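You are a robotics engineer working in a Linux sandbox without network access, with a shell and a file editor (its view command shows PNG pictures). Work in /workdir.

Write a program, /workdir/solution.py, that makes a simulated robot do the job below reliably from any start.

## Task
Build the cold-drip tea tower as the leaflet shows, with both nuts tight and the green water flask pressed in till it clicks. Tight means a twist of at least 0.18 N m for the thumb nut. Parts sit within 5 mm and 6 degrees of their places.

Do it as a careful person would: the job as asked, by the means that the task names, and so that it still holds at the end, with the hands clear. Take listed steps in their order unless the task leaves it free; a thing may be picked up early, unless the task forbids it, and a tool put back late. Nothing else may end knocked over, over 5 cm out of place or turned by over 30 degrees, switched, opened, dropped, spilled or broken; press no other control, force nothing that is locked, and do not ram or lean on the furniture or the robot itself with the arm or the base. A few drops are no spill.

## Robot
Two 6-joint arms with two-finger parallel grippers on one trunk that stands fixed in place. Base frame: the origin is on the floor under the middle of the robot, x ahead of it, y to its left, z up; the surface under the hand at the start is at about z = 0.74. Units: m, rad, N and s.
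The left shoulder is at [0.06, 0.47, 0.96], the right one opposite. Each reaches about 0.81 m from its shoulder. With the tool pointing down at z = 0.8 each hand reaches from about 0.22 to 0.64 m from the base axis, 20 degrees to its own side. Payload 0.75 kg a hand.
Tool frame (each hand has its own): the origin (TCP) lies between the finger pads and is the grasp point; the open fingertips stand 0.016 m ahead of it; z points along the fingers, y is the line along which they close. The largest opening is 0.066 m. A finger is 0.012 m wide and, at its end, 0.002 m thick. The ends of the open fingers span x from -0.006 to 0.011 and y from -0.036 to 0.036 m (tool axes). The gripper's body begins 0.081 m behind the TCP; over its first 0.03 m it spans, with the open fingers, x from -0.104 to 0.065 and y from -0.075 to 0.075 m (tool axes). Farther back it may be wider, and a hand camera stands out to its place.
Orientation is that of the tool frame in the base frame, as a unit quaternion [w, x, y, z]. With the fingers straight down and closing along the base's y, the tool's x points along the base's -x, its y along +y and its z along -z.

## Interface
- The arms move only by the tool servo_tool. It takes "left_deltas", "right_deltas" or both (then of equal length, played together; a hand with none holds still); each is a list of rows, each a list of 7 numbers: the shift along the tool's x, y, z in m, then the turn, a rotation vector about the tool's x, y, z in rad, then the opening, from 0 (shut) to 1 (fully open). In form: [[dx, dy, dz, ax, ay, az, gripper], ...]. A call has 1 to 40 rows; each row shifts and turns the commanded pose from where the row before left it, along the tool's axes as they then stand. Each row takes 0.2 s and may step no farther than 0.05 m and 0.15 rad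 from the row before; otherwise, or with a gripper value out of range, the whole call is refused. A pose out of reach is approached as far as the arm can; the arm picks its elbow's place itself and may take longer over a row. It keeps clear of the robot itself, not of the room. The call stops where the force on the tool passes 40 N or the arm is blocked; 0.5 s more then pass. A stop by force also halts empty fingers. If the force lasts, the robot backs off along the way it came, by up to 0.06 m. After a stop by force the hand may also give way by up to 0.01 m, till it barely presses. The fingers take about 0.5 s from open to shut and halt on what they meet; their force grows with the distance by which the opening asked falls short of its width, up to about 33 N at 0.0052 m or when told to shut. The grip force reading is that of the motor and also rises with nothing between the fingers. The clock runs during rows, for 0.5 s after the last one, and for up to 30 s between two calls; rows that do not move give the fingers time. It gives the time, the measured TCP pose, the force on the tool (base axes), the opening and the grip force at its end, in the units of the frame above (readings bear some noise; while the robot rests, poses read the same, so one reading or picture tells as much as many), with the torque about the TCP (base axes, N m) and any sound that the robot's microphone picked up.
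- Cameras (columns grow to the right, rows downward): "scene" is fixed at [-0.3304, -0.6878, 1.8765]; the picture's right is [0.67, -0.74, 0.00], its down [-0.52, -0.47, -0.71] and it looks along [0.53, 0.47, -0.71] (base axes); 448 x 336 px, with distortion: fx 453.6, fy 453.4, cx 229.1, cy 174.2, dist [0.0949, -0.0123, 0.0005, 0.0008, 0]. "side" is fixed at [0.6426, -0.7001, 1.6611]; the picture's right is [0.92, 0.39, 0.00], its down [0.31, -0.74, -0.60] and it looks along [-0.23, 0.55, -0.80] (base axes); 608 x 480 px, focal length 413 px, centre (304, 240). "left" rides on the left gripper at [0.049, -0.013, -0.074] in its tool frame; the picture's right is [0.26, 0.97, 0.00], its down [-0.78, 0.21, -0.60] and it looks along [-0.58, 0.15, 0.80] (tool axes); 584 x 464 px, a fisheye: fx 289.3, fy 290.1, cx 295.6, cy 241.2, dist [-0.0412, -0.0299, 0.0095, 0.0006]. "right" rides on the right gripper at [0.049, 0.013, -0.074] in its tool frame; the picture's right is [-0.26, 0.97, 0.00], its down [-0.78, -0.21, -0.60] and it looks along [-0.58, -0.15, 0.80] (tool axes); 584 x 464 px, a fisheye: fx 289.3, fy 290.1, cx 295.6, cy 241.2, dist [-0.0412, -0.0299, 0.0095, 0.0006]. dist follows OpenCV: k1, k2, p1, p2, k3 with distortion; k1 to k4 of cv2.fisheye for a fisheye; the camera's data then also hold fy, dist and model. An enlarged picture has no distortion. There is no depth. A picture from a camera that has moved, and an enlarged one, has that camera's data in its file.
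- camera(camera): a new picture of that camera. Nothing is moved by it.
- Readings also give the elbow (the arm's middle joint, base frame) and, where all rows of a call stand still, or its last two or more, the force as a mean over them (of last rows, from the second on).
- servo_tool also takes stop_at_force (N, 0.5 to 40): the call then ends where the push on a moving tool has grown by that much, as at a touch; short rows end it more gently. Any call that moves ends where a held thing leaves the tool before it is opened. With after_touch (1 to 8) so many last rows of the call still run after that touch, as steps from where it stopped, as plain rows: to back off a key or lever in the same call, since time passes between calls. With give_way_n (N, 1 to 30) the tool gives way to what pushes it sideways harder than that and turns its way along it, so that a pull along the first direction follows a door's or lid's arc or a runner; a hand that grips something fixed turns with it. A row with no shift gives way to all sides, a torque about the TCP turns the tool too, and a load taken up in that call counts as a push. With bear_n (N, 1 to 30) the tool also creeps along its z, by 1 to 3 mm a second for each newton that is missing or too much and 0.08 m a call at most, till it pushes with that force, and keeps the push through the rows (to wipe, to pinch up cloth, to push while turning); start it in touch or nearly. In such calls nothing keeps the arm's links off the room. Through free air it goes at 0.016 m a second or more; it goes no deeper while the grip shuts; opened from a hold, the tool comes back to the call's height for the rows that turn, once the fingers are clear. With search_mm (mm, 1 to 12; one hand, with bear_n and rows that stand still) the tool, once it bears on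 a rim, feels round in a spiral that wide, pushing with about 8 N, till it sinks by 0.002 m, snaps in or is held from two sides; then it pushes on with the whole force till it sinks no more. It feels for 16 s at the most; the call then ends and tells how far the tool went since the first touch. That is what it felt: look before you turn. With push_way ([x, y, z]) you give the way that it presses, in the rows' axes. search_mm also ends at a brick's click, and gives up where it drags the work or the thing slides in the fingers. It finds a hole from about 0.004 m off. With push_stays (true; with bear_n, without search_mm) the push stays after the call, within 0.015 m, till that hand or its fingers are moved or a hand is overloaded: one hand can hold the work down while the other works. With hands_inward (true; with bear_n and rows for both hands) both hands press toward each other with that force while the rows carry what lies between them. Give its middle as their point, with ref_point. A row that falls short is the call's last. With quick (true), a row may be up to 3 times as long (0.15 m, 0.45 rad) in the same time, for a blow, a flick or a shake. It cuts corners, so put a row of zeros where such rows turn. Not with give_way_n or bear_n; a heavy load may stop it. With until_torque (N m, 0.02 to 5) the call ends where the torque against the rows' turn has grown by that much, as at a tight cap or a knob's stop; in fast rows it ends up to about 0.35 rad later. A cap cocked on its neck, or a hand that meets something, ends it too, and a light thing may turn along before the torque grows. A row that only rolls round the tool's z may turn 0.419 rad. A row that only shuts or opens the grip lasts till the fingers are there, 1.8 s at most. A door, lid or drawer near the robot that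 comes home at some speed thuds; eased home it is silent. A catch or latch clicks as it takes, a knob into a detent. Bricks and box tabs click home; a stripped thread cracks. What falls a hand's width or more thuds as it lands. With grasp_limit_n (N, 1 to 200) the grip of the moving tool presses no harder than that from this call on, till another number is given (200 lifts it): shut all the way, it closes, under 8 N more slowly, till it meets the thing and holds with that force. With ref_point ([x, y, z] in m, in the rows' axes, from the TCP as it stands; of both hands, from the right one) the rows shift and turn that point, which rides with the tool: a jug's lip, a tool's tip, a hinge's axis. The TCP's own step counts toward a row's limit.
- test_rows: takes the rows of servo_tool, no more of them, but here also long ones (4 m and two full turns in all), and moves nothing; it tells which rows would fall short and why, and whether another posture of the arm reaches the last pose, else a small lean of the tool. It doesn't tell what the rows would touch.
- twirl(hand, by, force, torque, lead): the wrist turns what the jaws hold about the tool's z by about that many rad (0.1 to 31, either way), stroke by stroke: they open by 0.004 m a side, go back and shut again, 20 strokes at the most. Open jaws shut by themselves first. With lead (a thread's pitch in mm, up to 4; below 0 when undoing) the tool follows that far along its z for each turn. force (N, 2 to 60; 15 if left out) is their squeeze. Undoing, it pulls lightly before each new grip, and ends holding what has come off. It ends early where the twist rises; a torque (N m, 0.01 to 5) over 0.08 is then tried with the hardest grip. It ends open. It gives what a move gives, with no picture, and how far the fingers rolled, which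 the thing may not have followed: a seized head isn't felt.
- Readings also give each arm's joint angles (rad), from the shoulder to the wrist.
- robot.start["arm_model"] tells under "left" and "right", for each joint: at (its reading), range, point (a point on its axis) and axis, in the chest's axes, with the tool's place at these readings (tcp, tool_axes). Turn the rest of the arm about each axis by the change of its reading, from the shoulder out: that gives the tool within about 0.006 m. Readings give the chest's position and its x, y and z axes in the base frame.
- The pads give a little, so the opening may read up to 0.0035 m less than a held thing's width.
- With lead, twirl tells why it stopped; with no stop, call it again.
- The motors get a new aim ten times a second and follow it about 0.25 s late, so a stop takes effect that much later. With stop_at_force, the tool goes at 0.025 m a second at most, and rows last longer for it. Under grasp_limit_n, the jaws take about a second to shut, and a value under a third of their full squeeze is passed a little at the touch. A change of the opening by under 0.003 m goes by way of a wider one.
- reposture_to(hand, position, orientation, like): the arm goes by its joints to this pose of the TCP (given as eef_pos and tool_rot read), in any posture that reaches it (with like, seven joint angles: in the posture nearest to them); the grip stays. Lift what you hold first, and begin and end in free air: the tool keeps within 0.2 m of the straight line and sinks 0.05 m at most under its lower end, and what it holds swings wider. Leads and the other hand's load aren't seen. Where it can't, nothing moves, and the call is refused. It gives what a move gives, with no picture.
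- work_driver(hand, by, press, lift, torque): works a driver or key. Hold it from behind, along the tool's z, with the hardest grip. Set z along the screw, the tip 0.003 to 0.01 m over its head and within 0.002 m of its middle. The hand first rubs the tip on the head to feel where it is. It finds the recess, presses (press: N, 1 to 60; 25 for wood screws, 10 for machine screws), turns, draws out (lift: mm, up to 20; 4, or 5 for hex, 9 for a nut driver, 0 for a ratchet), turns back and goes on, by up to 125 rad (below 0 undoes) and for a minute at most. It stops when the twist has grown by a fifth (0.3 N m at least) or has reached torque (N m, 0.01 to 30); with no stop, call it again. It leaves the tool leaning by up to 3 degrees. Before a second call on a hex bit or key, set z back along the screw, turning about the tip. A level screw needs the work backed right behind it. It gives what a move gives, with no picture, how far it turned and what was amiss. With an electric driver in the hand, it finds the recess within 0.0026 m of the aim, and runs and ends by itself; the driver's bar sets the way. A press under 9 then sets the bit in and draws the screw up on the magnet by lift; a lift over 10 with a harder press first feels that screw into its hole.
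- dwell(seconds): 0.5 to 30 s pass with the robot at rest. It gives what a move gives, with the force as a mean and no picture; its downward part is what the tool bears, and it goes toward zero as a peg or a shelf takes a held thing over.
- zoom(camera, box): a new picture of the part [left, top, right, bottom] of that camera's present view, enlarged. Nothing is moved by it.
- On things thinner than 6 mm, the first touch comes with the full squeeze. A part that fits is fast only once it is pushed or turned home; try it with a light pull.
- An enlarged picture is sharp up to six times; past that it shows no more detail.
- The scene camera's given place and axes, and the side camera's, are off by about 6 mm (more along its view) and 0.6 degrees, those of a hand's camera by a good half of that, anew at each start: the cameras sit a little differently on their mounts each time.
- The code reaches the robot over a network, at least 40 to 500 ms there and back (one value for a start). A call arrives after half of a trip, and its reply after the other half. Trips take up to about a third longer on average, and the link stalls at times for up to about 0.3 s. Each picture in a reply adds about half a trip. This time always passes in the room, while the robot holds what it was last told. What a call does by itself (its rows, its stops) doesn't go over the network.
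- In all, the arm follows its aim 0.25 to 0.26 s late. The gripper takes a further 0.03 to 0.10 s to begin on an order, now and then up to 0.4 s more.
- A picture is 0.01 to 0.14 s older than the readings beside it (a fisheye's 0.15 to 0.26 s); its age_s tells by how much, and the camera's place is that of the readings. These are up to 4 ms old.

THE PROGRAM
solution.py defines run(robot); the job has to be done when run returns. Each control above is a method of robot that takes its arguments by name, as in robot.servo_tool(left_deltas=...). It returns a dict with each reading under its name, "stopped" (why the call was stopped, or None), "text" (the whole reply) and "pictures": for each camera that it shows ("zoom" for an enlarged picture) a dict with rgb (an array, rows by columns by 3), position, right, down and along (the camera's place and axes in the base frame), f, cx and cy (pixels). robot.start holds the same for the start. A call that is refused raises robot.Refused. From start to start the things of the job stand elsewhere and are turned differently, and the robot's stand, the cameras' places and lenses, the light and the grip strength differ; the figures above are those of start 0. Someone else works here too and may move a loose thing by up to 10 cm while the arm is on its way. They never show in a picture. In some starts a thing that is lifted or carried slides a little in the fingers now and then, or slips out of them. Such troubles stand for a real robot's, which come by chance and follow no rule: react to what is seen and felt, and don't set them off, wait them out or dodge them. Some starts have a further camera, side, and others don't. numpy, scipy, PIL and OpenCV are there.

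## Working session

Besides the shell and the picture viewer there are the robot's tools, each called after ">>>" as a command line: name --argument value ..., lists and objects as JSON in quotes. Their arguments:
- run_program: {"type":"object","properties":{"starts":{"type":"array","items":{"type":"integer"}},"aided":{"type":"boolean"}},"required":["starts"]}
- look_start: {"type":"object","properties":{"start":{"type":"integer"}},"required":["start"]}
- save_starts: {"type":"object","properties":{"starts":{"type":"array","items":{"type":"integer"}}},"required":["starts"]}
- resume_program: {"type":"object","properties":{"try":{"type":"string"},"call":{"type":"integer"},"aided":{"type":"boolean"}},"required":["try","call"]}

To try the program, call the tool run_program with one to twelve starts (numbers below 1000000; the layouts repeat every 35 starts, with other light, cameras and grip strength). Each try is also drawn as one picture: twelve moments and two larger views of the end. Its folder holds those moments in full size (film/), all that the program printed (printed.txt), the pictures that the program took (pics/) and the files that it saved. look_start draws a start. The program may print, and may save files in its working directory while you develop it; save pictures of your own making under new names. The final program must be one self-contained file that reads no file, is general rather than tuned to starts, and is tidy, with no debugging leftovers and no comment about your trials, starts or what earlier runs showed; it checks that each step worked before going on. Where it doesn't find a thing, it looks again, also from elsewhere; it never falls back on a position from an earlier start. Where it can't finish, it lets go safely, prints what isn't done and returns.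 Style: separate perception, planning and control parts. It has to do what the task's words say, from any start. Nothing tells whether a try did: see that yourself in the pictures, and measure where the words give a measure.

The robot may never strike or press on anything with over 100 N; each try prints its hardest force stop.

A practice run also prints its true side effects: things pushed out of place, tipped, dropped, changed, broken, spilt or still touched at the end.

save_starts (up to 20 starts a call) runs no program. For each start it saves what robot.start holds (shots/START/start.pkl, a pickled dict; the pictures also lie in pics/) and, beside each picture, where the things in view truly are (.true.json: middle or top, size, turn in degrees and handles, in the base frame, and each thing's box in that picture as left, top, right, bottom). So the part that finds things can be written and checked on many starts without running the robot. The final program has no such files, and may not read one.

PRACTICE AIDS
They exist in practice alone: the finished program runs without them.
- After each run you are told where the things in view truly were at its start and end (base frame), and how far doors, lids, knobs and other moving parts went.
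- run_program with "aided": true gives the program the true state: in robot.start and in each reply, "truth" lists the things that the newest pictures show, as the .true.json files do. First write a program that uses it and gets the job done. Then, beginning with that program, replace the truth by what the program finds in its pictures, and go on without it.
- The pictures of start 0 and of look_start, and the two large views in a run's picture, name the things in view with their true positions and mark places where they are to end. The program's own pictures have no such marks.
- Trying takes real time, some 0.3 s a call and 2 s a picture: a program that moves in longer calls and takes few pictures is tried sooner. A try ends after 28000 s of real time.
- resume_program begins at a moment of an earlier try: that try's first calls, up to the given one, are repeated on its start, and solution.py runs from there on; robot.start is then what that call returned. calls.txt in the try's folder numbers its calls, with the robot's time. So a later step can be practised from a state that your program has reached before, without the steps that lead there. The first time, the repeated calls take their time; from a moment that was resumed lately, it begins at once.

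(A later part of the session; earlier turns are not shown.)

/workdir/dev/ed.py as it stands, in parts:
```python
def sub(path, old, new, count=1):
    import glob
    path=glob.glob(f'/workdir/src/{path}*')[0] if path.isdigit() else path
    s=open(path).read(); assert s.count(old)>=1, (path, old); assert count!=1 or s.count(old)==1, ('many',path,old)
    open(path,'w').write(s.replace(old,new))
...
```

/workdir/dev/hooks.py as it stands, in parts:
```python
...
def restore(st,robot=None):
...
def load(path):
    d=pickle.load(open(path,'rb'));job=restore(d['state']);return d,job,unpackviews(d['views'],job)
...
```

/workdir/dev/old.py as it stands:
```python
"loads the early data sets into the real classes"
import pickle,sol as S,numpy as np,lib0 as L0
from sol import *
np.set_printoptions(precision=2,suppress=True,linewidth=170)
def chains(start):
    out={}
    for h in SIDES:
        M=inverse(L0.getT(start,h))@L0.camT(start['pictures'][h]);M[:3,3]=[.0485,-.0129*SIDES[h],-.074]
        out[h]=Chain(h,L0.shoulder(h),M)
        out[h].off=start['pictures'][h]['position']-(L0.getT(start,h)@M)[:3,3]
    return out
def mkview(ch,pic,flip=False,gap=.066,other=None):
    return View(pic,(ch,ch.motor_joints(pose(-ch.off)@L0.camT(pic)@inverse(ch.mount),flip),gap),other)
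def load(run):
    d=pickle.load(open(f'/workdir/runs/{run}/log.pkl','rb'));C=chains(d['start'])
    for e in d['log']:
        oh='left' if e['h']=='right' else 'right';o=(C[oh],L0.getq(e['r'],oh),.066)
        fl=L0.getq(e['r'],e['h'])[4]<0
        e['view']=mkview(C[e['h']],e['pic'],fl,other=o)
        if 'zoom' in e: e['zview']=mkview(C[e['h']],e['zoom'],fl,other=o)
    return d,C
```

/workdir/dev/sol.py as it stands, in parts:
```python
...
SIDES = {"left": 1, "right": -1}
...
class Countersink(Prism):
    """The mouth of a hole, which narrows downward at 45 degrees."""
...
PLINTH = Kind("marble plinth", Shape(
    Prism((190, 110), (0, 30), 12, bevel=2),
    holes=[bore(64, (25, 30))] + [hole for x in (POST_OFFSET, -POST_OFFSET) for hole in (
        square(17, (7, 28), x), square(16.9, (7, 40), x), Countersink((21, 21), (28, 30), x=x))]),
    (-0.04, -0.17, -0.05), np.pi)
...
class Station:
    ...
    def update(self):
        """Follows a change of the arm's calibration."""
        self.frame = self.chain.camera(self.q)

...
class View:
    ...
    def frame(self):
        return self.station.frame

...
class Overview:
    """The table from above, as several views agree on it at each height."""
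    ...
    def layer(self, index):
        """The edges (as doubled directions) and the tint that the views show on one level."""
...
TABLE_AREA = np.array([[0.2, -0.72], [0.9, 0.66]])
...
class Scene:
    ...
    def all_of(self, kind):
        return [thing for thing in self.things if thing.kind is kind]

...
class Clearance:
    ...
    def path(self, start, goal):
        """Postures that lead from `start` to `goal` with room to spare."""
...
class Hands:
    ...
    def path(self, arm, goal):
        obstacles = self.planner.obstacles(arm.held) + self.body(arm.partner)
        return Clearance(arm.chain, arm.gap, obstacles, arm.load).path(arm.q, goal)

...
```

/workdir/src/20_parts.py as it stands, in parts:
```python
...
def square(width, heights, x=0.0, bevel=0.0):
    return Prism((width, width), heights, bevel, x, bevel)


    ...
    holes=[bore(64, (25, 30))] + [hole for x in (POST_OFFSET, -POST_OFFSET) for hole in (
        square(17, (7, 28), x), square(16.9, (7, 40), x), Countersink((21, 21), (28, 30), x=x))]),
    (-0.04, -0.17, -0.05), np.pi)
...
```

```bash
cd /workdir; cat src/60* src/65*
```

```text
# ======================================================================================
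# Control: one arm
# ======================================================================================

class Arm:
    """Moves one arm by its readings.

    The joints are soft and stick: each one sags, and moves only once its command has gained
    a `lead` as large as its friction. Fine moves allow for that and are corrected one by one.
    """

    FRICTION = np.array([2.7, 19, 7.6, 2.6, 4, 3.1]) * 1e-3
    STRAIGHT_WRIST = 0.15

    def __init__(self, robot, side):
        self.robot, self.side = robot, side
        self.signs = np.array([-1, 1, 1, -1, 1, -1]) if side == "left" else np.ones(6)
        start, picture = robot.start, robot.start["pictures"][side]
        self.command = self._pose_read(start)
        mount = inverse(self.command) @ self._camera_read(picture)
        mount[:3, 3] = 0.0485, -0.0129 * SIDES[side], -0.074
        self.picture_offset = picture["position"] - carry(self.command, mount[:3, 3])
        self.chain = Chain(side, (0.06, 0.47 * SIDES[side], 0.96), mount)
        self.sag, self.lead = np.array([0, 25, 5, 0, 2, 0]) * 1e-3, np.zeros(6)
        self.partner, self.adrift, self.heard = None, True, ""
        self.opening, self.held, self.grip, self.held_gap = 1.0, None, None, 0.0
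        self._read(start)

    # ---- readings

    def _pose_read(self, reply):
        rotation = Rotation.from_quat(np.roll(reply[f"{self.side}_tool_rot"], -1))
        return pose(reply[f"{self.side}_eef_pos"], rotation.as_matrix())

    @staticmethod
    def _camera_read(picture):
        axes = np.c_[picture["right"], picture["down"], picture["along"]]
        return pose(picture["position"], Rotation.from_matrix(axes).as_matrix())

    def _read(self, reply):
        """Takes a reply's readings; the tool's position refines the rounded joint angles."""
        q = np.delete(reply[f"{self.side}_joint angles"], 2) * self.signs
        weights = np.repeat([6.0, 0.6], 3)
        slopes = self.chain.jacobian(q) * weights[:, None]
        miss = difference(self._pose_read(reply), self.chain.motor_pose(q)) * weights
        self.q = q + np.linalg.solve(slopes.T @ slopes + np.eye(6), slopes.T @ miss)
        self.gap = reply[f"{self.side}_finger_gap"]
        self.force = np.array(reply.get(f"{self.side}_mean force", reply[f"{self.side}_force"]))
        self.moment = np.array(reply[f"{self.side}_moment"])
        self.heard += "".join(line for line in reply["text"].splitlines() if line.startswith("heard"))
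        if self.held:
            self.held.frame = self.tool @ self.grip

    def _check(self, reply):
        """Takes in a reply for both arms; a stop or a lost part is a setback."""
        trouble = reply["stopped"] or "out of reach" * ("out of reach" in reply["text"])
        for arm in (self, self.partner):
            arm._read(reply)
        if trouble:
            self.command, self.lead = self.chain.motor_pose(self.q), self._stuck(self.sag)
            self.adrift = self.partner.adrift = True
        for arm in (self, self.partner):
            if arm.held and (arm.gap < 0.6 * arm.held_gap or f"{arm.side} hand): the held thing left" in trouble):
                lost, arm.held = arm.held, None
                raise Lost(lost, "slipped out of the fingers")
        if trouble:
            raise Setback(trouble)

    def hold(self, thing):
        """From now on the thing, as it stands, moves with the tool."""
        self.held, self.grip, self.held_gap = thing, inverse(self.tool) @ thing.frame, self.gap

    @property
    def load(self):
        return Placed(self.held.solid, self.grip) if self.held else None

    @property
    def tool(self):
        return self.chain.tool(self.q)

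    @property
    def state(self):
        return self.chain, self.q, self.gap

    def look(self):
        picture = self.robot.camera(camera=self.side)["pictures"][self.side]
        tool = pose(-self.picture_offset) @ self._camera_read(picture) @ inverse(self.chain.mount)
        q = self.chain.motor_joints(tool, self.q[4] < 0)
        self.q = self.q if np.isnan(q).any() else self.q + wrap(q - self.q)
        return View(picture, Station(self.state, self.partner.state))

    def look_closely(self, spots):
        """A whole picture and, if it shows the spots, an enlarged one of them."""
        view = self.look()
        pixels = view.project(spots)
        pixels = pixels[view.shows(pixels, 30)]
        if not len(pixels):
            return [view]
        area = np.r_[pixels.min(0) - 20, pixels.max(0) + 20].astype(int).tolist()
        picture = self.robot.zoom(camera=self.side, box=area)["pictures"]["zoom"]
        return [view, View(picture, view.station)]

    # ---- commands

    def _stuck(self, lead):
        return np.clip(lead, -self.FRICTION, self.FRICTION)

    def send(self, poses, pace=0.03, rest=0, **options):
        """Leads the command through these poses, at most `pace` a row, and then rests."""
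        aims = self.chain.motor_joints(np.array([self.command, *poses]), self.q[4] < 0)
        rows = []
        for goal, change in zip(poses, np.nan_to_num(wrap(np.diff(aims, axis=0)))):
            axes, way = self.command[:3, :3], goal[:3, 3] - self.command[:3, 3]
            swing = turn_of(axes.T @ goal[:3, :3])
            count = int(max(length(way) / pace, length(swing) / min(0.14, 5 * pace))) + 1
            rows += [[*way @ axes @ turn(swing * k / count) / count, *swing / count, self.opening]
                     for k in range(count)]
            self.command, self.lead = goal, self._stuck(self.lead + change)
        rows = np.array(rows + [[0] * 6 + [self.opening]] * rest, float).round(7).tolist()
        for first in range(0, len(rows), 40):
            self._check(self.robot.servo_tool(**{f"{self.side}_deltas": rows[first:first + 40]}, **options))

    def _reposture(self, q):
        goal = self.chain.motor_pose(q)
        orientation = np.roll(Rotation.from_matrix(goal[:3, :3]).as_quat(), 1)
        try:
            reply = self.robot.reposture_to(
                hand=self.side, position=goal[:3, 3].tolist(), orientation=orientation.tolist(),
                like=np.insert(q * self.signs, 2, 0).tolist())
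        except self.robot.Refused as refusal:
            raise Setback(f"the {self.side} arm can't change its posture: {refusal}") from None
        self.command, self.adrift = goal, False
        self._check(reply)

    def travel(self, path, pace=0.04, rest=0):
        """Goes through the postures by the joints; a straight wrist is passed by reposturing."""
        if self.adrift:
            self._reposture(self.q - self.sag)
        aims = []
        for start, end in itertools.pairwise([self.q, *path]):
            lead = self.FRICTION * np.tanh((end - start) / 0.01) - self.sag
            stops = [self.chain.motor_pose(q) for q in np.linspace(start, end, 9)]
            twists = np.array([difference(b, a) for a, b in itertools.pairwise(stops)])
            count = 8.3 * max(length(twists[:, :3]).max() / pace,
                              length(twists[:, 3:]).max() / min(0.14, 5 * pace))
            aims += list(np.linspace(start, end, int(count) + 2)[1:] + lead)
        poses, previous, skipped = [], self.q, False
        for q in np.clip(aims, JOINT_LOW + 0.02, JOINT_HIGH - 0.02):
            if abs(q[4]) < self.STRAIGHT_WRIST:
                skipped = True
                continue
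            if skipped or q[4] * previous[4] < 0:
                self.send(poses, pace)
                self._reposture(q)
                poses = []
            else:
                poses.append(self.chain.motor_pose(q))
            previous, skipped = q, False
        self.send(poses, pace, rest)
        self.sag += np.repeat([0.7, 0.3], 3) * (wrap(self.q - previous) + self.lead - self.sag)

    def set_gap(self, gap, force=200):
        self.opening = float(np.clip(gap / FULL_GAP, 0, 1))
        self.send([], rest=1, grasp_limit_n=force)

    # ---- fine moves

    @property
    def borne(self):
        """The upward force on the tool, judged by its moment about the shoulder."""
        lever = self.tool[:3, 3] - self.chain.shoulder
        return self.force[2] - lever[2] * (self.force[:2] @ lever[:2]) / (lever[:2] @ lever[:2])

    def miss(self, goal, point):
        """The shift of a point of the tool, and the turn, that are left to the goal."""
        return difference(goal @ pose(point), self.tool @ pose(point))

    def _order(self, wanted, point):
        """The twist of the command that should give this twist of a point of the tool.

        Turns of the command are followed coarsely, so it only shifts if that will do.
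        """
        to_joints = np.linalg.inv(self.chain.jacobian(self.q, point))
        to_tool = self.chain.jacobian(self.q + self.chain.zero_errors(), point)
        low, high = np.minimum(self.lead, -0.6 * self.FRICTION), np.maximum(self.lead, 0.6 * self.FRICTION)
        for turning in (wanted[3:].any(), True):
            order = wanted.copy()
            for _ in range(60):
                lead = self.lead + to_joints @ order
                short = wanted - to_tool @ (lead - np.clip(lead, low, high))
                order += 0.6 * np.repeat([1, turning], 3) * short
            if length(short[3:]) < 0.016:
                break
        return order, lead

    def nudge(self, shift, swing=(0, 0, 0), point=(0, 0, 0), pace=0.015, rest=0):
        """Shifts a point of the tool and turns the tool about it; returns how far it went."""
        q, start, base = self.q, carry(self.tool, point), self.chain.base()[:3, :3]
        order, lead = self._order(np.r_[shift @ base, swing @ base], point)
        self.send([nudged(self.command @ pose(point), order) @ inverse(pose(point))], pace, rest)
        if length(shift) < 10 * MM:
            moved = self.q - q
            lead = np.clip(lead - moved, -1.3 * self.FRICTION, 1.3 * self.FRICTION)
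            self.lead = lead + 0.5 * (np.abs(moved) > 0.002) * (np.sign(moved) * self.FRICTION - lead)
        return carry(self.tool, point) - start

    def rise(self, height, rest=0):
        """Lifts the tool straight up, by that much even if it was pressing on something."""
        top = self.tool[2, 3] + height
        self.nudge(UP * 3 * MM)
        for _ in range(3):
            if top - self.tool[2, 3] > 4 * MM:
                self.nudge(UP * (top - self.tool[2, 3]), rest=rest)

    def unload(self):
        """Takes the weight of the arm off what it bears on."""
        for least in (2.5, 5, 5):
            if self.borne > least:
                self.nudge(UP * min(self.borne - 1, 30) * 0.8 * MM)

    def lower(self, goal, point, tolerance=np.inf, turn_tolerance=np.inf, stride=8 * MM, push=3.5):
        """Brings a point of the tool down to where it is at the goal, keeping it plumb above.

        It sinks only while it is about within the tolerances of the plumb line and of the
        goal's turn, and stops where it bears on something with `push`. Returns the height
        that is left.
        """
        ahead = 0
        for attempt in range(16 + int(4 * abs(self.miss(goal, point)[2]) / stride)):
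            miss = self.miss(goal, point)
            aside, left, turned = length(miss[:2]), -miss[2], length(miss[3:])
            easing = 1 + attempt / 16
            askew = turned > turn_tolerance * easing
            if left < 1.2 * MM and aside < tolerance * easing and not askew:
                break
            if ahead > 12 * MM + 1.5 * MM * push or self.borne > push + 2 * (ahead < MM):
                break
            sink = min(left, stride) * (left > 1.2 * MM and aside < 2 * tolerance * easing + left / 8)
            went = self.nudge(np.r_[miss[:2] * (aside > tolerance / 2), -sink], miss[3:] * askew, point)
            ahead = 0 if -went[2] > max(0.6 * sink, 1.2 * MM) else ahead + sink + went[2]
        return -self.miss(goal, point)[2]


# ======================================================================================
# Control: both arms among the parts
# ======================================================================================

PARKED = np.array([0, -0.3, 1.6, 0, 1.5, 0])


def upright(frame):
    """`frame`, turned about its origin the shortest way till its z points up."""
    swing = np.cross(frame[:3, 2], UP)
    return nudged(frame, np.r_[0, 0, 0, unit(swing) * np.arctan2(length(swing), frame[2, 2])])


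class Hands:
    """Takes parts, carries them and sets them down, with the arms clear of each other."""

    def __init__(self, robot):
        self.arms = {side: Arm(robot, side) for side in SIDES}
        for arm, partner in itertools.permutations(self.arms.values()):
            arm.partner = partner
        chains = {side: arm.chain for side, arm in self.arms.items()}
        self.scene = Scene(chains.values())
        self.planner = Planner(self.scene, chains)

    def body(self, arm):
        return arm_pieces(*arm.state)

    def path(self, arm, goal):
        obstacles = self.planner.obstacles(arm.held) + self.body(arm.partner)
        return Clearance(arm.chain, arm.gap, obstacles, arm.load).path(arm.q, goal)

    def park(self, arm):
        if np.abs(arm.q - PARKED).max() > 0.1:
            arm.travel(self.path(arm, PARKED))

    def move(self, arm, goal):
        try:
            path = self.path(arm, goal)
        except Setback:
            self.park(arm.partner)
            path = self.path(arm, goal)
        arm.travel(path, rest=2)

    def make_room(self, arm, postures):
        """Parks the other arm if it is near to where this one is going."""
        clearance = Clearance(arm.chain, FULL_GAP, self.body(arm.partner), arm.load, floor=0)
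        if any(clearance.at(q) < clearance.PLENTY for q in postures):
            self.park(arm.partner)

    def postures(self, stance):
        """The postures that an arm passes as it works in a stance."""
        parts = passes(stance.part, stance.rise, stance.sweep, 0.05)
        return self.arms[stance.side].chain.joints(parts @ stance.grasp.frame, stance.flipped)

    def hover(self, stance):
        """Brings an arm above a stance."""
        arm = self.arms[stance.side]
        self.make_room(arm, self.postures(stance))
        self.move(arm, arm.chain.joints(raised(stance.tool, stance.rise), stance.flipped))
        return arm

    def go_round(self, spots, azimuths, slope):
        """Aims a camera at the spots along each of the azimuths; yields the arm each time."""
        obstacles = self.planner.obstacles()
        for azimuth in azimuths:
            offers = {arm: self.planner.viewpoint(arm.side, arm.gap, spots, obstacles, [azimuth], slope)
                      for arm in self.arms.values()}
            arm = min(offers, key=lambda arm: offers[arm][0])
            if offers[arm][1] is not None:
                self.make_room(arm, [offers[arm][1]])
                self.move(arm, offers[arm][1])
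                yield arm

    def close_on(self, thing, stance, tolerance):
        """Comes down round a part and grips it."""
        arm = self.arms[stance.side]
        if arm.lower(stance.tool, PAD, tolerance, 0.03, stride=12 * MM) > 3 * MM:
            raise Setback(f"the fingers don't get round the {thing.kind.name}")
        arm.set_gap(0, 10 if thing.kind is TEA_BALL else 200)
        if not -5 * MM < arm.gap - stance.grasp.width < 2 * MM:
            raise Setback(f"the fingers missed the {thing.kind.name}")
        aside = arm.tool[:3, 1] * (arm.tool[:3, 1] @ arm.miss(stance.tool, PAD)[:3])
        thing.frame = pose(-aside) @ stance.part
        arm.hold(thing)

    def find_below(self, thing, stance):
        """Goes above a part and looks at it; returns the stance for the part as it lies."""
        arm, planned = self.hover(stance), thing.frame
        if not self.scene.confirm(thing, [arm.look()]):
            raise Lost(thing, "is no longer where it was")
        if length(difference(thing.frame, planned)[3:]) > 0.25:
            raise Lost(thing, "is not turned as it was")
        return stance._replace(part=thing.frame @ inverse(planned) @ stance.part)

    def take(self, thing, stance):
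        arm, stance = self.arms[stance.side], self.find_below(thing, stance)
        arm.opening = opening_for(stance.grasp.width) / FULL_GAP
        arm.lower(raised(stance.tool, stance.rise - 25 * MM), PAD, 2 * MM, 0.02, 25 * MM)
        self.close_on(thing, stance, 1.2 * MM)
        arm.rise(stance.rise)

    def let_go(self, stance):
        arm = self.arms[stance.side]
        arm.unload()
        arm.held = None
        arm.set_gap(opening_for(stance.grasp.width))

    def leave(self, thing, stance):
        """Rises from a part on the table and sees that it lies as it should."""
        arm, thing.frame = self.arms[stance.side], stance.part
        arm.rise(stance.rise, rest=2)
        if not self.scene.confirm(thing, [arm.look()]):
            raise Lost(thing, "isn't where it was left")

    def set_down(self, thing, stance):
        arm = self.hover(stance)
        self.scene.track(thing, [arm.look()], arm.tool @ pose(PAD))
        arm.hold(thing)
        goal = stance.part @ inverse(arm.grip)
        arm.lower(raised(goal, 8 * MM), PAD, 4 * MM, 0.02, 15 * MM)
        arm.lower(raised(goal, -10 * MM), PAD, stride=4 * MM)
        self.let_go(stance)
        self.leave(thing, stance)

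    def tow(self, thing, start, end):
        """Puts the shut fingertips into a hole of a shelf and draws it along the table."""
        arm, tip = self.arms[start.side], PAD + UP * 7 * MM
        way = (end.tool - start.tool)[:3, 3]
        start = self.find_below(thing, start)
        arm.set_gap(0, 10)
        arm.lower(raised(start.tool, 10 * MM), tip, 0.8 * MM, 0.02, 15 * MM)
        arm.lower(start.tool, tip, stride=3 * MM)
        arm.unload()
        for share in np.linspace(0, 1, 2 + int(length(way) / (10 * MM)))[1:]:
            arm.nudge(arm.miss(pose(share * way) @ start.tool, tip)[:3] + UP * max(arm.borne - 3, 0) * MM, point=tip)
        arm.rise(20 * MM)
        arm.opening = 1.0
        self.leave(thing, end)

    def break_off(self, move):
        """Frees the hand in the middle of a move; a part that it carries goes back where it was."""
        arm = self.arms[move.take.side]
        stance = min(move.take, move.put, key=lambda stance: length((stance.tool - arm.tool)[:2, 3]))
        if move.how == "turn" or not arm.held:
            arm.held = None
            arm.set_gap(0 if move.how == "tow" else max(opening_for(stance.grasp.width), arm.gap))
        miss = arm.miss(raised(stance.tool, stance.rise), PAD)
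        if length(miss[:2]) < 60 * MM and miss[2] > 5 * MM:
            arm.rise(miss[2])
        if arm.held:
            self.set_down(move.thing, move.take)
        else:
            arm.set_gap(FULL_GAP)
```

```bash
cd /workdir; cat src/70*; cat dev/hooks.py
```

```text
# ======================================================================================
# Job: fitting one part
# ======================================================================================

class Fitting:
    """One arm holds a part over its seat and puts it in; the other one watches."""

    SECOND_LOOK = (0.9, -0.9), 0.6  # azimuths, slope

    def __init__(self, hands, step, thing, stance):
        self.hands, self.step, self.thing, self.stance = hands, step, thing, stance
        self.arm, self.depth = hands.arms[stance.side], step.depth * MM
        self.watcher, self.shown = self.arm.partner, False

    def entry(self):
        """Points round the place where the part meets its seat."""
        seat, skin = self.hands.planner.seat(self.step), self.thing.solid.skin
        foot = thinned(skin[skin[:, 2] < 12 * MM], 12 * MM)
        return np.vstack([carry(raised(seat, self.step.depth * MM + up), foot) for up in (3 * MM, 20 * MM)])

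    def take_places(self):
        hands = self.hands
        hands.hover(self.stance)
        sweep = [piece for q in hands.postures(self.stance)
                 for piece in arm_pieces(self.arm.chain, q, FULL_GAP)]
        sight = heading(self.thing.middle - self.arm.chain.camera(self.arm.q)[:3, 3])
        _, posture = hands.planner.viewpoint(
            self.watcher.side, self.watcher.gap, self.entry(),
            hands.planner.obstacles(self.thing) + sweep, [sight - np.pi / 2, sight + np.pi / 2], 0.55)
        if posture is not None:
            hands.move(self.watcher, posture)

    def measure(self, views=None):
        """Measures the part anew; returns how far it is aside of its seat, above it and turned."""
        if views is None:
            self.arm.send([], rest=1)
            views = [self.arm.look()] + self.watcher.look_closely(self.entry())
        pivot = self.arm.tool @ pose(PAD) if self.arm.held else self.thing.frame
        self.shown = self.hands.scene.measure_at_tower(self.thing, views, pivot) > SHOWS
        if self.arm.held:
            self.arm.hold(self.thing)
        return self.offset()

    def offset(self):
        twist = difference(self.thing.frame, self.seat())
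        return length(twist[:2]), twist[2], length(twist[3:])

    def seat(self):
        """Where the part belongs, turned as little as may be from how it is turned now."""
        seat, axes = self.hands.planner.seat(self.step), upright(self.thing.frame)[:3, :3]
        if self.thing.kind.period:
            axes = about_z(wrap(heading(seat[:3, 0]) - heading(axes[:, 0]), self.thing.kind.period)) @ axes
        return pose(seat[:3, 3], axes)

    def goal(self, height):
        return raised(self.seat(), height) @ inverse(self.arm.grip)

    @property
    def foot(self):
        return self.arm.grip[:3, 3]

    def align(self):
        """Brings the part to just above its entry, plumb and upright."""
        for _ in range(4):
            aside, height, turned = self.measure()
            if not self.shown or turned > 0.6:
                raise Setback(f"the {self.thing.kind.name} isn't held as it should be")
            if aside < 1.5 * MM and turned < 0.02 and height < self.depth + 8 * MM:
                return
            if height < self.depth + 3 * MM:
                self.arm.rise(self.depth + 12 * MM - height)
            self.arm.lower(self.goal(self.depth + 5 * MM), self.foot, 0.8 * MM, 0.012)

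    def sink(self):
        """Lowers the part till it bears on something."""
        arm, entered = self.arm, self.depth - 2 * MM
        if self.offset()[1] > self.depth + 1.5 * MM:
            if arm.lower(self.goal(entered), self.foot, 0.4 * MM, stride=2.5 * MM, push=2.5) > 1.2 * MM:
                return
        if self.offset()[1] > 25 * MM and arm.lower(self.goal(entered - 8 * MM), self.foot, stride=3 * MM) < 2 * MM:
            if arm.lower(self.goal(8 * MM), self.foot, 2 * MM, 0.025) > 2 * MM:
                return
        arm.lower(self.goal(-8 * MM), self.foot, stride=3 * MM)

    def is_home(self):
        return self.offset()[1] < 2 * MM

    def insert(self):
        """Puts the part in; where it catches on a rim, eases it toward the middle."""
        self.align()
        for attempt in range(12):
            self.sink()
            aside, height, turned = self.measure()
            if self.is_home():
                return
            if aside > 2.5 * MM or turned > 0.06 or attempt % 4 == 3:
                self.arm.rise(10 * MM)
                self.align()
            else:
                miss = self.arm.miss(self.goal(height), self.foot)
                feel = about_z(2.4 * attempt)[:, 0] * 0.3 * MM
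                self.arm.nudge(miss[:3] + unit(miss[:3] + feel) * 0.7 * MM, miss[3:] * (turned > 0.015), self.foot)
        raise Setback(f"the {self.thing.kind.name} doesn't go in")

    def withdraw(self):
        self.hands.let_go(self.stance)
        if self.thing.kind is POST:
            self.arm.nudge(-self.arm.tool[:3, 2] * 50 * MM)
        else:
            self.arm.rise(Planner.rise_over(self.thing, self.stance.grasp, self.stance.part, 5 * MM))

    def sits(self, views=None):
        self.thing.frame = self.seat()
        aside, height, turned = self.measure(views)
        return self.shown and aside < 3.5 * MM and abs(height) < 2.5 * MM and turned < 0.08

    def check(self):
        """Sees that the part sits in its seat, if need be from elsewhere, and counts it as built."""
        if not self.sits():
            arms = self.hands.go_round(self.entry(), *self.SECOND_LOOK)
            if not self.sits([view for arm in arms for view in arm.look_closely(self.entry())]):
                if self.shown:
                    raise Setback(f"the {self.thing.kind.name} doesn't sit right")
                raise Lost(self.thing, "is not in its seat")
        self.hands.scene.straighten()
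        self.hands.scene.built[self.thing] = self.thing.frame = self.seat()

    def run(self):
        try:
            self.take_places()
            self.insert()
        except Lost:
            if self.offset()[0] > 20 * MM:
                raise
        self.withdraw()
        self.check()


class Dropping(Fitting):
    """The fingers don't fit into the sieve, so the tea ball is let go in its mouth."""

    SECOND_LOOK = (0.0,), 1.4

    def insert(self):
        self.align()
        self.arm.lower(self.goal(0), self.foot, 1 * MM, stride=4 * MM)

    def withdraw(self):
        super().withdraw()
        self.step = self.step._replace(height=4, depth=20)

    def sits(self, views=None):
        super().sits(views)
        return self.shown and self.offset()[1] < 15 * MM


class Pressing(Fitting):
    """The flask is home only once it has clicked."""

    def insert(self):
        self.arm.heard = ""
        super().insert()

    def is_home(self):
        return "snap" in self.arm.heard or "click" in self.arm.heard

    def sink(self):
        super().sink()
        for push in (6, 9, 12, 15):
            if not self.is_home() and self.offset()[1] < self.depth / 2:
                self.arm.lower(self.goal(-8 * MM), self.foot, 3 * MM, stride=3 * MM, push=push)

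    def sits(self, views=None):
        return super().sits(views) and self.is_home()


class Screwing(Fitting):
    """Turns a nut down its stud stroke by stroke, the tilted hand swinging round the stud."""

    PITCH, TRAVEL = 1.25 * MM, 7.5 * MM
    STRIDE, CREEP = np.radians(15), np.radians(4)
    FELT, TIGHT, ENOUGH = 0.09, 0.22, 0.26  # N m

    def __init__(self, hands, step, nut):
        hands.scene.straighten()
        super().__init__(hands, step._replace(height=step.height - self.TRAVEL / MM), nut, hands.planner.turning(nut))
        self.left, self.twist, self.idle = self.TRAVEL, 0.0, []

    def run(self):
        self.take_places()
        self.left = np.clip(self.measure()[1], 0, self.TRAVEL)
        if not self.shown:
            raise Lost(self.thing, "is not on its stud")
        self.arm.set_gap(opening_for(self.stance.grasp.width))
        self.tighten()
        self.arm.rise(self.stance.rise)
        self.check()

    def tighten(self):
        """Turns till two strokes, each with a fresh grip, have found the nut tight."""
        arm, stance, tight = self.arm, self.stance, 0
        self.hands.scene.straighten()
        seat = pose(self.seat()[:3, 3], stance.part[:3, :3])
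        for _ in range(int(60 / stance.sweep)):
            stance = stance._replace(part=raised(seat, self.left))
            self.hands.scene.built[self.thing] = stance.part
            self.hands.close_on(self.thing, stance, 0.7 * MM)
            angle, peak = self.stroke(arm, stance)
            self.hands.let_go(stance)
            tight = tight + 1 if peak > self.TIGHT else tight * (peak > self.FELT)
            if tight == 2:
                return
            self.left = max(self.left - angle / (2 * np.pi) * self.PITCH, 0)
            back = np.array([spun(raised(stance.part, 7 * MM), -left) for left in np.linspace(angle, 0, 5)])
            arm.travel(arm.chain.joints(back @ stance.grasp.frame, stance.flipped), rest=1)
        raise Setback("the nut doesn't get tight")

    def stroke(self, arm, stance):
        """Turns the nut as far as the arm or the nut allows; returns the angle and the most twist."""
        angle = peak = resisted = 0.0
        while angle < stance.sweep - 0.01 and peak < self.ENOUGH and resisted < 0.6:
            stride = min(self.CREEP if self.twist > self.FELT else self.STRIDE, stance.sweep - angle)
            angle, foot = angle + stride, arm.grip[:3, 3]
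            miss = arm.miss(spun(stance.part, -angle) @ inverse(arm.grip), foot)
            arm.nudge(np.r_[miss[:2], np.clip(arm.borne - 1, -2, 2) * 0.3 * MM], miss[3:], foot, pace=0.028)
            self.twist = self.beyond_friction(angle, arm.moment[2])
            peak, resisted = max(peak, self.twist), resisted + stride * (peak > 1.5 * self.FELT)
        return angle, peak

    def beyond_friction(self, angle, moment):
        """A moment, less what the joints' friction gave at this angle while the nut ran freely."""
        if self.left > 3 * self.PITCH and len(self.idle) < 24 and moment < 0.5:
            self.idle.append((angle, moment))
        angles, moments = np.transpose(self.idle or [(0, 0)])
        twist = moment - np.average(moments, weights=np.exp(-np.abs(angles - angle) / 0.15))
        if abs(twist) < 0.06:
            self.idle.append((angle, moment))
        return twist


# ======================================================================================
# Job: the whole tower
# ======================================================================================

SURVEY = (
    (0.36, 0.40, 1.00, 0.2, -0.2, 0.6), (0.52, 0.35, 1.01, -0.3, -0.2, 0.5),
    (0.51, 0.50, 1.05, -0.7, 0, 0.8), (0.52, 0.49, 1.05, -1.3, -0.2, -0.1),
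    (0.52, 0.22, 0.96, -1.5, -0.1, 0.6), (0.48, 0.15, 0.97, -1.5, 0.9, 0.2),
    (0.54, 0.04, 0.97, -0.2, 0.6, 0.6), (0.46, 0.03, 1.00, -0.4, 0.7, -0.9),
    (0.39, 0.13, 0.96, -1.6, -0.2, -0.8), (0.46, 0.18, 0.99, 0.7, -0.6, 0.9),
    (0.31, 0.21, 1.03, -0.4, 1.0, 0.5), (0.49, 0.47, 1.01, -0.6, 0.9, -0.7))


class Job:
    """Works through the steps; after a setback it frees the hands, looks again and goes on."""

    PATIENCE = 8

    def __init__(self, robot):
        self.hands = Hands(robot)
        self.scene, self.planner = self.hands.scene, self.hands.planner
        self.surveys = self.done = 0
        self.move = self.lost = None

    # ---- looking

    def survey(self):
        """Pictures of the whole table from both hands, from other places each time."""
        views, random = [], np.random.default_rng(self.surveys)
        stops = SURVEY + random.normal(0, [0.015, 0.04, 0, 0.4, 0.15, 0.4], np.shape(SURVEY)) * (self.surveys > 0)
        self.surveys += 1
        for side, arm in self.hands.arms.items():
            self.hands.park(arm.partner)
            clearance, mirror = Clearance(arm.chain, arm.gap, self.planner.obstacles()), SIDES[side]
            for x, y, z, azimuth, tilt, roll in stops:
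                q = arm.chain.motor_joints(pose((x, mirror * y, z), aimed(mirror * azimuth, tilt, mirror * roll)))
                if strain(q) < np.inf and clearance.at(q) > 20 * MM:
                    self.hands.move(arm, q)
                    views.append(arm.look())
        return views

    def take_stock(self):
        while self.scene.missing() and self.surveys < 3:
            self.scene.take_stock(self.survey())
        if not self.scene.all_of(PLINTH):
            self.look_for(PLINTH)
        self.scene.built = {plinth: plinth.frame for plinth in self.scene.all_of(PLINTH)}

    def look_for(self, kind):
        self.scene.search(self.survey(), *TABLE_AREA, fallen=True)
        if not self.scene.loose(kind):
            raise Setback(f"the {kind.name} is nowhere to be seen")

    def look_round(self, place):
        """Looks for missing parts near a place on the table."""
        spots = circle(0.1, TABLE_Z + 20 * MM, 0.03, place)[0]
        views = [arm.look() for arm in self.hands.go_round(spots, np.arange(5) * 2 * np.pi / 5, 1.05)]
        self.scene.search(views, place - 0.25, place + 0.25, fallen=True)

    # ---- setbacks

    def persist(self, task, *arguments):
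        for _ in range(self.PATIENCE):
            try:
                self.recover()
                return task(*arguments)
            except Setback as setback:
                print(f"Setback: {setback}")
                if isinstance(setback, Lost):
                    self.lost = setback.thing
                elif self.move:
                    self.planner.shun(self.move.take)
        raise Setback("too many setbacks")

    def recover(self):
        self.scene.straighten()
        if self.move:
            self.hands.break_off(self.move)
            self.move = None
        if self.lost:
            lost, self.lost = self.lost, None
            self.scene.forget(lost)
            self.look_round(lost.middle[:2])

    # ---- building

    def make(self, move, step=None):
        self.move = move
        if move.how == "tow":
            self.hands.tow(move.thing, move.take, move.put)
        else:
            self.hands.take(move.thing, move.take)
            if move.how == "set down":
                self.hands.set_down(move.thing, move.put)
            else:
                fitting = {TEA_BALL: Dropping, FLASK: Pressing}.get(step.kind, Fitting)
                fitting(self.hands, step, move.thing, move.put).run()
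        self.move = None

    def clear_site(self):
        """Fetches the parts that could not be reached past the tower later."""
        for thing in dict.fromkeys(self.planner.hemmed_in()):
            if move := self.planner.aside(thing):
                self.make(move)

    def do(self, step):
        for _ in range(self.PATIENCE):
            if len(self.scene.built) > self.done + 1:
                break
            if not self.scene.loose(step.kind):
                self.look_for(step.kind)
            self.make(self.planner.next_move(step), step)
        else:
            raise Setback(f"the {step.kind.name} gets no nearer to its seat")
        if step.kind is NUT:
            screwing = Screwing(self.hands, step, list(self.scene.built)[-1])
            self.move = Move(0, "turn", screwing.thing, screwing.stance, screwing.stance)
            screwing.run()
            self.move = None

    def clear_hands(self):
        for arm in self.hands.arms.values():
            self.hands.move(arm, PARKED)

    def run(self):
        with contextlib.suppress(Setback):
            self.persist(self.take_stock)
            self.persist(self.clear_site)
            for step in STEPS[self.done:]:
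                self.persist(self.do, step)
                self.done += 1
        self.lost = None
        with contextlib.suppress(Setback):
            self.persist(self.clear_hands)
        left = [step.kind.name for step in STEPS[self.done:]]
        print("Not done: " + ", ".join(left) if left else "The tower is built.")


def run(robot):
    Job(robot).run()
"development instruments: logs, overlays, checkpoints"
import os
os.environ['OMP_NUM_THREADS']=os.environ['OPENBLAS_NUM_THREADS']='1'
import sys, time, pickle, json, functools, traceback, shutil, numpy as np, cv2
import sol as S, draw, util
from sol import *
cv2.setNumThreads(1)
np.set_printoptions(precision=1,suppress=True,linewidth=200)
class G: support=0; calls=0; t=0; depth=0; job=None; truth={}; n=0; t0=time.time(); f=None; opt={}
def log(*a):
    if G.f is None: G.f=open('log.txt','w')
    print(f'{G.calls:4d} {G.t:5.0f} '+' '*G.depth,*a,file=G.f,flush=True)
class Proxy:
    def __init__(s,r): s.r=r;s.start=r.start;s.Refused=r.Refused
    def __getattr__(s,n):
        def f(**k):
            G.calls+=1
            try: r=getattr(s.r,n)(**k)
            except s.r.Refused as e: log('REFUSED',n,e);raise
            G.t=r.get('time',G.t)
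            extra=[l for l in r['text'].split('\n') if l and not l.startswith(('left_','right_','chest','time','truth','left joints allow','right joints allow'))]
            if n not in('camera','zoom') and (extra or r['stopped']): log('TEXT',n,r['stopped'],extra)
            if 'truth' in r: G.truth=r['truth']
            G.last=r
            return r
        return f
def wrapm(cls,name,before=None,after=None):
    if not hasattr(cls,name): return
    old=getattr(cls,name)
    @functools.wraps(old)
    def f(*a,**k):
        if before: before(*a,**k)
        G.depth+=1
        try: r=old(*a,**k)
        except Setback as e:
            if not hasattr(e,'seen'): e.seen=1;log('SETBACK',name,e)
            raise
        finally: G.depth-=1
        if after: after(r,*a,**k)
        return r
    setattr(cls,name,f)
def state(job):
    sc=job.scene
    return dict(things=[(t.kind.name,t.frame) for t in sc.things],built={sc.things.index(t):f for t,f in sc.built.items()},
        furniture=[(p.solid.corners,p.frame) for p in sc.furniture],cal=(sc.calibration.mean,sc.calibration.information),
        arms={h:dict({k:v for k,v in a.__dict__.items() if k not in('robot','chain','held','partner')},chain=(a.chain.mount,a.chain.errors,a.chain.shoulder),held=sc.things.index(a.held) if a.held in sc.things else None) for h,a in job.hands.arms.items()},
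        calls=G.calls,extra={k:v for k,v in job.__dict__.items() if isinstance(v,(int,float,str,set))})
def restore(st,robot=None):
    K={k.name:k for k in STOCK};things=[Thing(K[n],f) for n,f in st['things']]
    def init(a,robot,h):
        d=dict(st['arms'][h]);m,e,sh=d.pop('chain');a.lead=np.zeros(6);a.adrift=True;a.held_gap=0;a.__dict__.update(d);a.robot=robot;a.chain=Chain(h,sh,m);a.chain.errors=np.r_[e,np.zeros(len(a.chain.errors)-len(e))]
        a.held=None if d['held'] is None else things[d['held']]
    old=Arm.__init__;Arm.__init__=init
    try: job=Job(robot)
    finally: Arm.__init__=old
    sc=job.scene;sc.things=things;sc.built={things[i]:st['built'][i] if isinstance(st['built'],dict) else things[i].frame for i in st['built']};sc.furniture=[Placed(Hull(c/MM),f) for c,f in st['furniture']]
    sc.calibration.mean,sc.calibration.information=st['cal'];job.__dict__.update(st['extra']);G.calls=st['calls']
    return job
def packviews(views):
    sts=list(dict.fromkeys(v.station for v in views))
    return dict(stations=[(s.chain.side,s.q,s.gap,s.other[1],s.other[2]) for s in sts],
      views=[(sts.index(v.station),cv2.imencode('.jpg',v.rgb,[1,97,cv2.IMWRITE_JPEG_SAMPLING_FACTOR,cv2.IMWRITE_JPEG_SAMPLING_FACTOR_444])[1],v.focal,v.centre+.5,v.fisheye) for v in views])
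def unpackviews(d,job):
    C={h:a.chain for h,a in job.hands.arms.items()};O={'left':'right','right':'left'}
    sts=[Station((C[h],q,g),(C[O[h]],q2,g2)) for h,q,g,q2,g2 in d['stations']]
    return [View(dict(rgb=cv2.imdecode(j,1),f=f[0],fy=f[1],cx=c[0],cy=c[1],dist=k,model='fisheye' if k is not None else None),sts[i]) for i,j,f,c,k in d['views']]
def record(tag,views,**k):
    os.makedirs('m',exist_ok=True);G.n+=1
    pickle.dump(dict(state=state(G.job),views=packviews(views),truth=G.truth,**k),open(f'm/{G.calls:04d}_{tag}.pkl','wb'))
def load(path):
    d=pickle.load(open(path,'rb'));job=restore(d['state']);return d,job,unpackviews(d['views'],job)
def checkpoint(tag):
    os.makedirs('ck',exist_ok=True);pickle.dump(state(G.job),open(f'ck/{G.calls}.pkl','wb'));log('CHECKPOINT',tag,f'real {time.time()-G.t0:.0f} cpu {time.process_time():.0f} {time.strftime("%H:%M")}')
def short(t): return t.kind.name.split()[-1] if 'shelf' not in t.kind.name else t.kind.name[:5]
def desc(s):
    T=s.tool;q=G.job.planner.chains[s.side].joints(T,s.flipped)
    return f"{s.side[0]} c{s.cost:.1f} t{np.degrees(np.arccos(-T[2,2]))*(1 if T[2,0]<=0 else -1):.0f} {f'sw{np.degrees(s.sweep):.0f} ' if s.sweep else ''}at {np.round(T[:3,3]*1e3).astype(int)} q{q}"
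def true_of(t):
    T=G.truth['things'] if isinstance(G.truth,dict) and 'things' in G.truth else G.truth
    c=[x for x in T or [] if t.kind.name in x['name']]
    if not c: return ''
    x=min(c,key=lambda x:length(t.middle-x['centre']));return f"true {np.array(x['centre'])*1e3} y{x.get('yaw')} t{x.get('tilt')}"+(str({k:v for k,v in x.items() if k not in('name','centre','yaw','box','size','boxes','tilt','foot_top_z')} or ''))
def install():
    locked(Scene,'take_stock');locked(Scene,'search')
    wrapm(Job,'do',lambda j,st,*a:checkpoint(f'STEP {st.kind.name}'))
    wrapm(Scene,'take_stock',lambda s,v:record('stock',v),lambda r,s,v:log('missing',[k.name for k in s.missing()]))
    wrapm(Job,'make',lambda j,m,*a:log('plan',m.how,short(m.thing),desc(m.take),'>',desc(m.put)))
    def c0(s,t,v,*a,**k):
        G.before=t.frame
        if s.built: record('confirm_'+short(t),v,thing=(t.kind.name,t.frame))
    wrapm(Scene,'confirm',c0,lambda r,s,t,v,*a,**k:log('confirm',short(t),r,f'{G.support:.2f}',difference(t.frame,G.before)*1e3,t.middle*1e3))
    def s0(s,v,*a,**k):
        if s.built: record('search',v,args=a,kw=k)
    wrapm(Scene,'search',s0,lambda r,s,*a,**k:s.built and log('search',[(short(t),t.middle*1e3,int(np.degrees(np.arccos(t.frame[2,2]*.999999)))) for t in r]))
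    wrapm(Fit,'support',None,lambda r,*a:setattr(G,'support',r))
    def m0(s,t,v,*a,**k): G.before=t.frame;record('tower_'+short(t),v,thing=s.things.index(t),args=a,kw=k)
    wrapm(Scene,'measure_at_tower',m0)
    wrapm(Fitting,'measure',None,lambda r,f,*a,**k:log('measure',short(f.thing),f'{G.support:.2f}','change',difference(f.thing.frame,G.before)*1e3,'off seat',difference(f.thing.frame,f.seat())*1e3,true_of(f.thing)))
    wrapm(Arm,'lower',None,lambda r,a,g,p,*x,**k:log('lower',a.side[0],'miss',a.miss(g,p)*1e3,'F',a.force))
    def bf(r,s,a,m): G.seg=getattr(G,'seg',[])+[(m*100,r*100)]
    wrapm(Screwing,'beyond_friction',None,bf)
    def sk(r,s,a,st): x=np.array(G.seg).round().astype(int).T;G.seg=[];log('stroke',round(np.degrees(r[0])),'M',x[0],'net',x[1],true_of(s.thing))
    wrapm(Screwing,'stroke',None,sk)
    wrapm(Planner,'turning',None,lambda r,*a:log('turning',desc(r)))
    wrapm(Arm,'square_up',None,lambda r,a,g,p,*x,**k:log('square',a.side[0],'miss',a.miss(g,p)*1e3))
    wrapm(Arm,'set_gap',None,lambda r,a,*x,**k:log('gap',a.side[0],x,f'{a.gap*1e3:.1f}'))
    wrapm(Arm,'travel',None,lambda r,a,p,*x,**k:log('travel',a.side[0],len(p),'dq',(a.q-p[-1])*1e3))
    wrapm(Arm,'_reposture',None,lambda r,a,q:log('reposture',a.side[0],'dq',(a.q-q)*1e3))
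    wrapm(Arm,'nudge',None,lambda r,a,w,sw=(0,0,0),*x,**k:log('. nudge',a.side[0],w@about_z(a.q[0])*1e3,np.array(sw)*1e3 if np.any(sw) else '','went',r@about_z(a.q[0])*1e3,'F',a.force@about_z(a.q[0]),f'{a.borne:.1f}'))
def st_done(job): return job.done or len(job.scene.built)-1
def run(robot,resume=None,body=None):
    shutil.copy('/workdir/dev/sol.py','sol_used.py');install();robot=Proxy(robot)
    G.job=job=restore(pickle.load(open(resume,'rb')),robot) if resume else Job(robot)
    if resume and job.scene.built: job.take_stock=lambda:0;job.done=st_done(job)
    try: body(job) if body else job.run()
    except BaseException: log(traceback.format_exc());print(traceback.format_exc()[-600:])
    checkpoint('END')
def resync(job,calls):
    "for a resume at a moment without its own checkpoint"
    G.calls=calls
    for a in job.hands.arms.values():
        a.held=None;a._read(a.robot.start);a.command=a.chain.motor_pose(a.q-a.sag);a.adrift=True;a.opening=min(1,a.gap/FULL_GAP)
def locked(cls,name):
    import fcntl,ctypes
    old=getattr(cls,name)
    def f(*a,**k):
        if getattr(G,'lock',0): return old(*a,**k)
        with open(f'/tmp/heavy{os.getpid()%2}.lock','w') as h:
            fcntl.flock(h,fcntl.LOCK_EX);G.lock=1
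            try: return old(*a,**k)
            finally: G.lock=0;ctypes.CDLL(None).malloc_trim(0)
    setattr(cls,name,f)
```

```bash
cd /workdir; cat p; cat dev/offline.py; cat dev/ed.py; ls runs | tr '\n' ' '; ls runs/*/m/*stock* | wc -l; ls dev; df -h /workdir | tail -1
```

```text
#!/bin/sh
rm -f /tmp/a.png; sh /workdir/dev/build.sh
OMP_NUM_THREADS=1 OPENBLAS_NUM_THREADS=1 PYTHONPATH=$PYTHONPATH:/workdir/dev exec python "$@"
"plans all steps on the saved layouts"
from old import *
import lay,time,sys
def scene_of(i):
    C=chains(pickle.load(open('/workdir/shots/0/start.pkl','rb')));sc=Scene(C.values())
    for t in lay.truth(i):
        k=[k for k in STOCK if k.name in t['name']][0];yaw=np.radians(t['yaw']+(90 if k is POST else 0))
        th=Thing(k,pose([*t['centre'][:2],.74],about_z(yaw))@k.rest@pose([0,.006*(k is DRIPPER),0]));sc.things.append(th)
    p=sc.all_of(PLINTH)[0];sc.built={p:p.frame};x,y=p.frame[:2,3]
    sc.furniture[1:]=[Placed(box((0,150),(-210,210),(0,300)),pose([max(.69,x+.16),y+.27,.74],about_y(.48)))]
    return sc,C
def desc(P,s):
    T=s.tool;q=P.chains[s.side].joints(T,s.flipped)
    return f"{s.cost:.1f} t{np.degrees(np.arccos(-T[2,2]))*(1 if T[2,0]<=0 else -1):.0f}{'F' if s.flipped else ''}"
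if __name__=='__main__':
  for i in map(int,sys.argv[1:]):
    sc,C=scene_of(i);P=Planner(sc,C);out=[];t0=time.time()
    if sc.missing(): print('missing',[k.name for k in sc.missing()])
    def show(m): return f'[{m.how[0] if m.how!="fit" else ""} {m.thing.kind.name[-4:] if m.how!="fit" else ""} {m.take.side[0]} {desc(P,m.take)}>{desc(P,m.put)}{(m.put.part[:2,3]*100).astype(int) if m.how!="fit" else ""}]'.replace('[  ','[')
    for t in list(dict.fromkeys(P.hemmed_in())):
        m=P.aside(t);out.append('EARLY'+(show(m) if m else t.kind.name+'FAIL'))
        if m: t.frame=m.put.part
    for st in STEPS:
        if not sc.loose(st.kind): sc.things+=[Thing(st.kind,pose([.4,-.6,.74]))]
        s=st.kind.name.split()[-1][:4]+':';th=sc.loose(st.kind)[0]
        for k in range(5):
            try: m=P.next_move(st)
            except Setback as e: s+='FAIL';break
            s+=show(m);th=m.thing;th.frame=m.put.part
            if m.how=='fit': break
        else: s+='LOOP'
        th.frame=P.seat(st);sc.built[th]=th.frame
        if k or 'FAIL' in s or m.cost>-.3: out.append(s)
        if st.kind is TEA_BALL: th.frame=raised(th.frame,-.049)
        if st.kind is NUT: th.frame=raised(th.frame,-.0075)
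    print(i,f'{time.time()-t0:.0f}s',*out,flush=True)
def sub(path, old, new, count=1):
    import glob
    path=glob.glob(f'/workdir/src/{path}*')[0] if path.isdigit() else path
    s=open(path).read(); assert s.count(old)>=1, (path, old); assert count!=1 or s.count(old)==1, ('many',path,old)
    open(path,'w').write(s.replace(old,new))
def between(path, start, end, new):
    "replaces from start up to (not including) end; end None = end of file"
    import glob
    path=glob.glob(f'/workdir/src/{path}*')[0] if path.isdigit() else path
    s=open(path).read(); assert s.count(start)==1,(start,s.count(start)); i=s.index(start); j=len(s) if end is None else s.index(end,i+1)
    open(path,'w').write(s[:i]+new+s[j:])
002_start0 003_start0 004_start0 004_start16 004_start6 005_start18 006_start12 006_start17 007_start2 007_start6 008_start6 009_start0 009_start6 010_start12 011_start12 011_start3 011_start9 012_start12 013_start0 014_start12 014_start3 014_start9 015_start12 016_start12 017_start12 018_start12 019_start12 020_start12 021_start12 022_start12 023_start12 024_start0 024_start1 024_start14 024_start17 024_start3 024_start5 024_start6 024_start9 025_start1 025_start12 025_start14 025_start6 9
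X_004_start0.npy
X_004_start16.npy
X_004_start6.npy
__pycache__
ba0.py
ba_004_start0.pkl
ba_004_start16.pkl
ba_004_start6.pkl
build.sh
dims.py
draw.py
ed.py
fit0.py
fit1.py
hist.py
hooks.py
jumps.py
kin0.py
knob.py
lay.py
lib0.py
load5.py
meas.py
offline.py
old.py
set12.pkl
set17.pkl
set18.pkl
show.py
sol.py
util.py
zc.py
/dev/vda        252G  3.9G   78G   5% /
```

```bash
cd /workdir; cat > /tmp/e1.py <<'E'
from ed import *
sub('20','''        square(17, (7, 28), x), square(16.9, (7, 40), x), Countersink((21, 21), (28, 30), x=x))]),''','''        square(16.6, (6, 28.4), x), Countersink((19.8, 19.8), (28.4, 30), x=x))]),''')
E
./p /tmp/e1.py
cat > /tmp/t1.py <<'E'
from hooks import *
import glob
ims=[]
for p in sorted(glob.glob('runs/024*/m/*stock*')):
    d,job,views=load(p)
    ck=sorted(glob.glob(os.path.dirname(p)[:-1]+'ck/*.pkl'),key=lambda x:int(x.split('/')[-1][:-4]))[0]
    j2=restore(pickle.load(open(ck,'rb')))
    for h in SIDES: job.hands.arms[h].chain.errors=j2.hands.arms[h].chain.errors
    for v in views: v.station.update()
    o=Overview(views,*TABLE_AREA);t=np.float32(o.layer(0)[1])
    np.save(f'/tmp/tint_{p.split("/")[1]}.npy',t)
    im=np.uint8(np.clip(128+t*[200,200,100],0,255))
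    pl=j2.scene.all_of(PLINTH)[0].frame[:2,3]
    r=int((pl[0]-.255-.2)/.0015);im[r,::4]=255
    print(p,pl)
    ims.append(cv2.resize(im[:250],None,fx=.6,fy=.6,interpolation=cv2.INTER_AREA))
cv2.imwrite('/tmp/a.png',np.vstack([np.hstack(ims[i:i+2]) for i in range(0,8,2)]))
E
./p /tmp/t1.py
```

```text
runs/024_start0/m/0052_stock.pkl [ 0.5 -0.1]
runs/024_start1/m/0052_stock.pkl [0.5 0.1]
runs/024_start14/m/0052_stock.pkl [0.6 0.1]
runs/024_start17/m/0052_stock.pkl [ 0.5 -0. ]
runs/024_start3/m/0052_stock.pkl [ 0.5 -0.1]
runs/024_start5/m/0052_stock.pkl [ 0.5 -0.1]
runs/024_start6/m/0052_stock.pkl [ 0.6 -0.1]
runs/024_start9/m/0052_stock.pkl [0.5 0.1]
```

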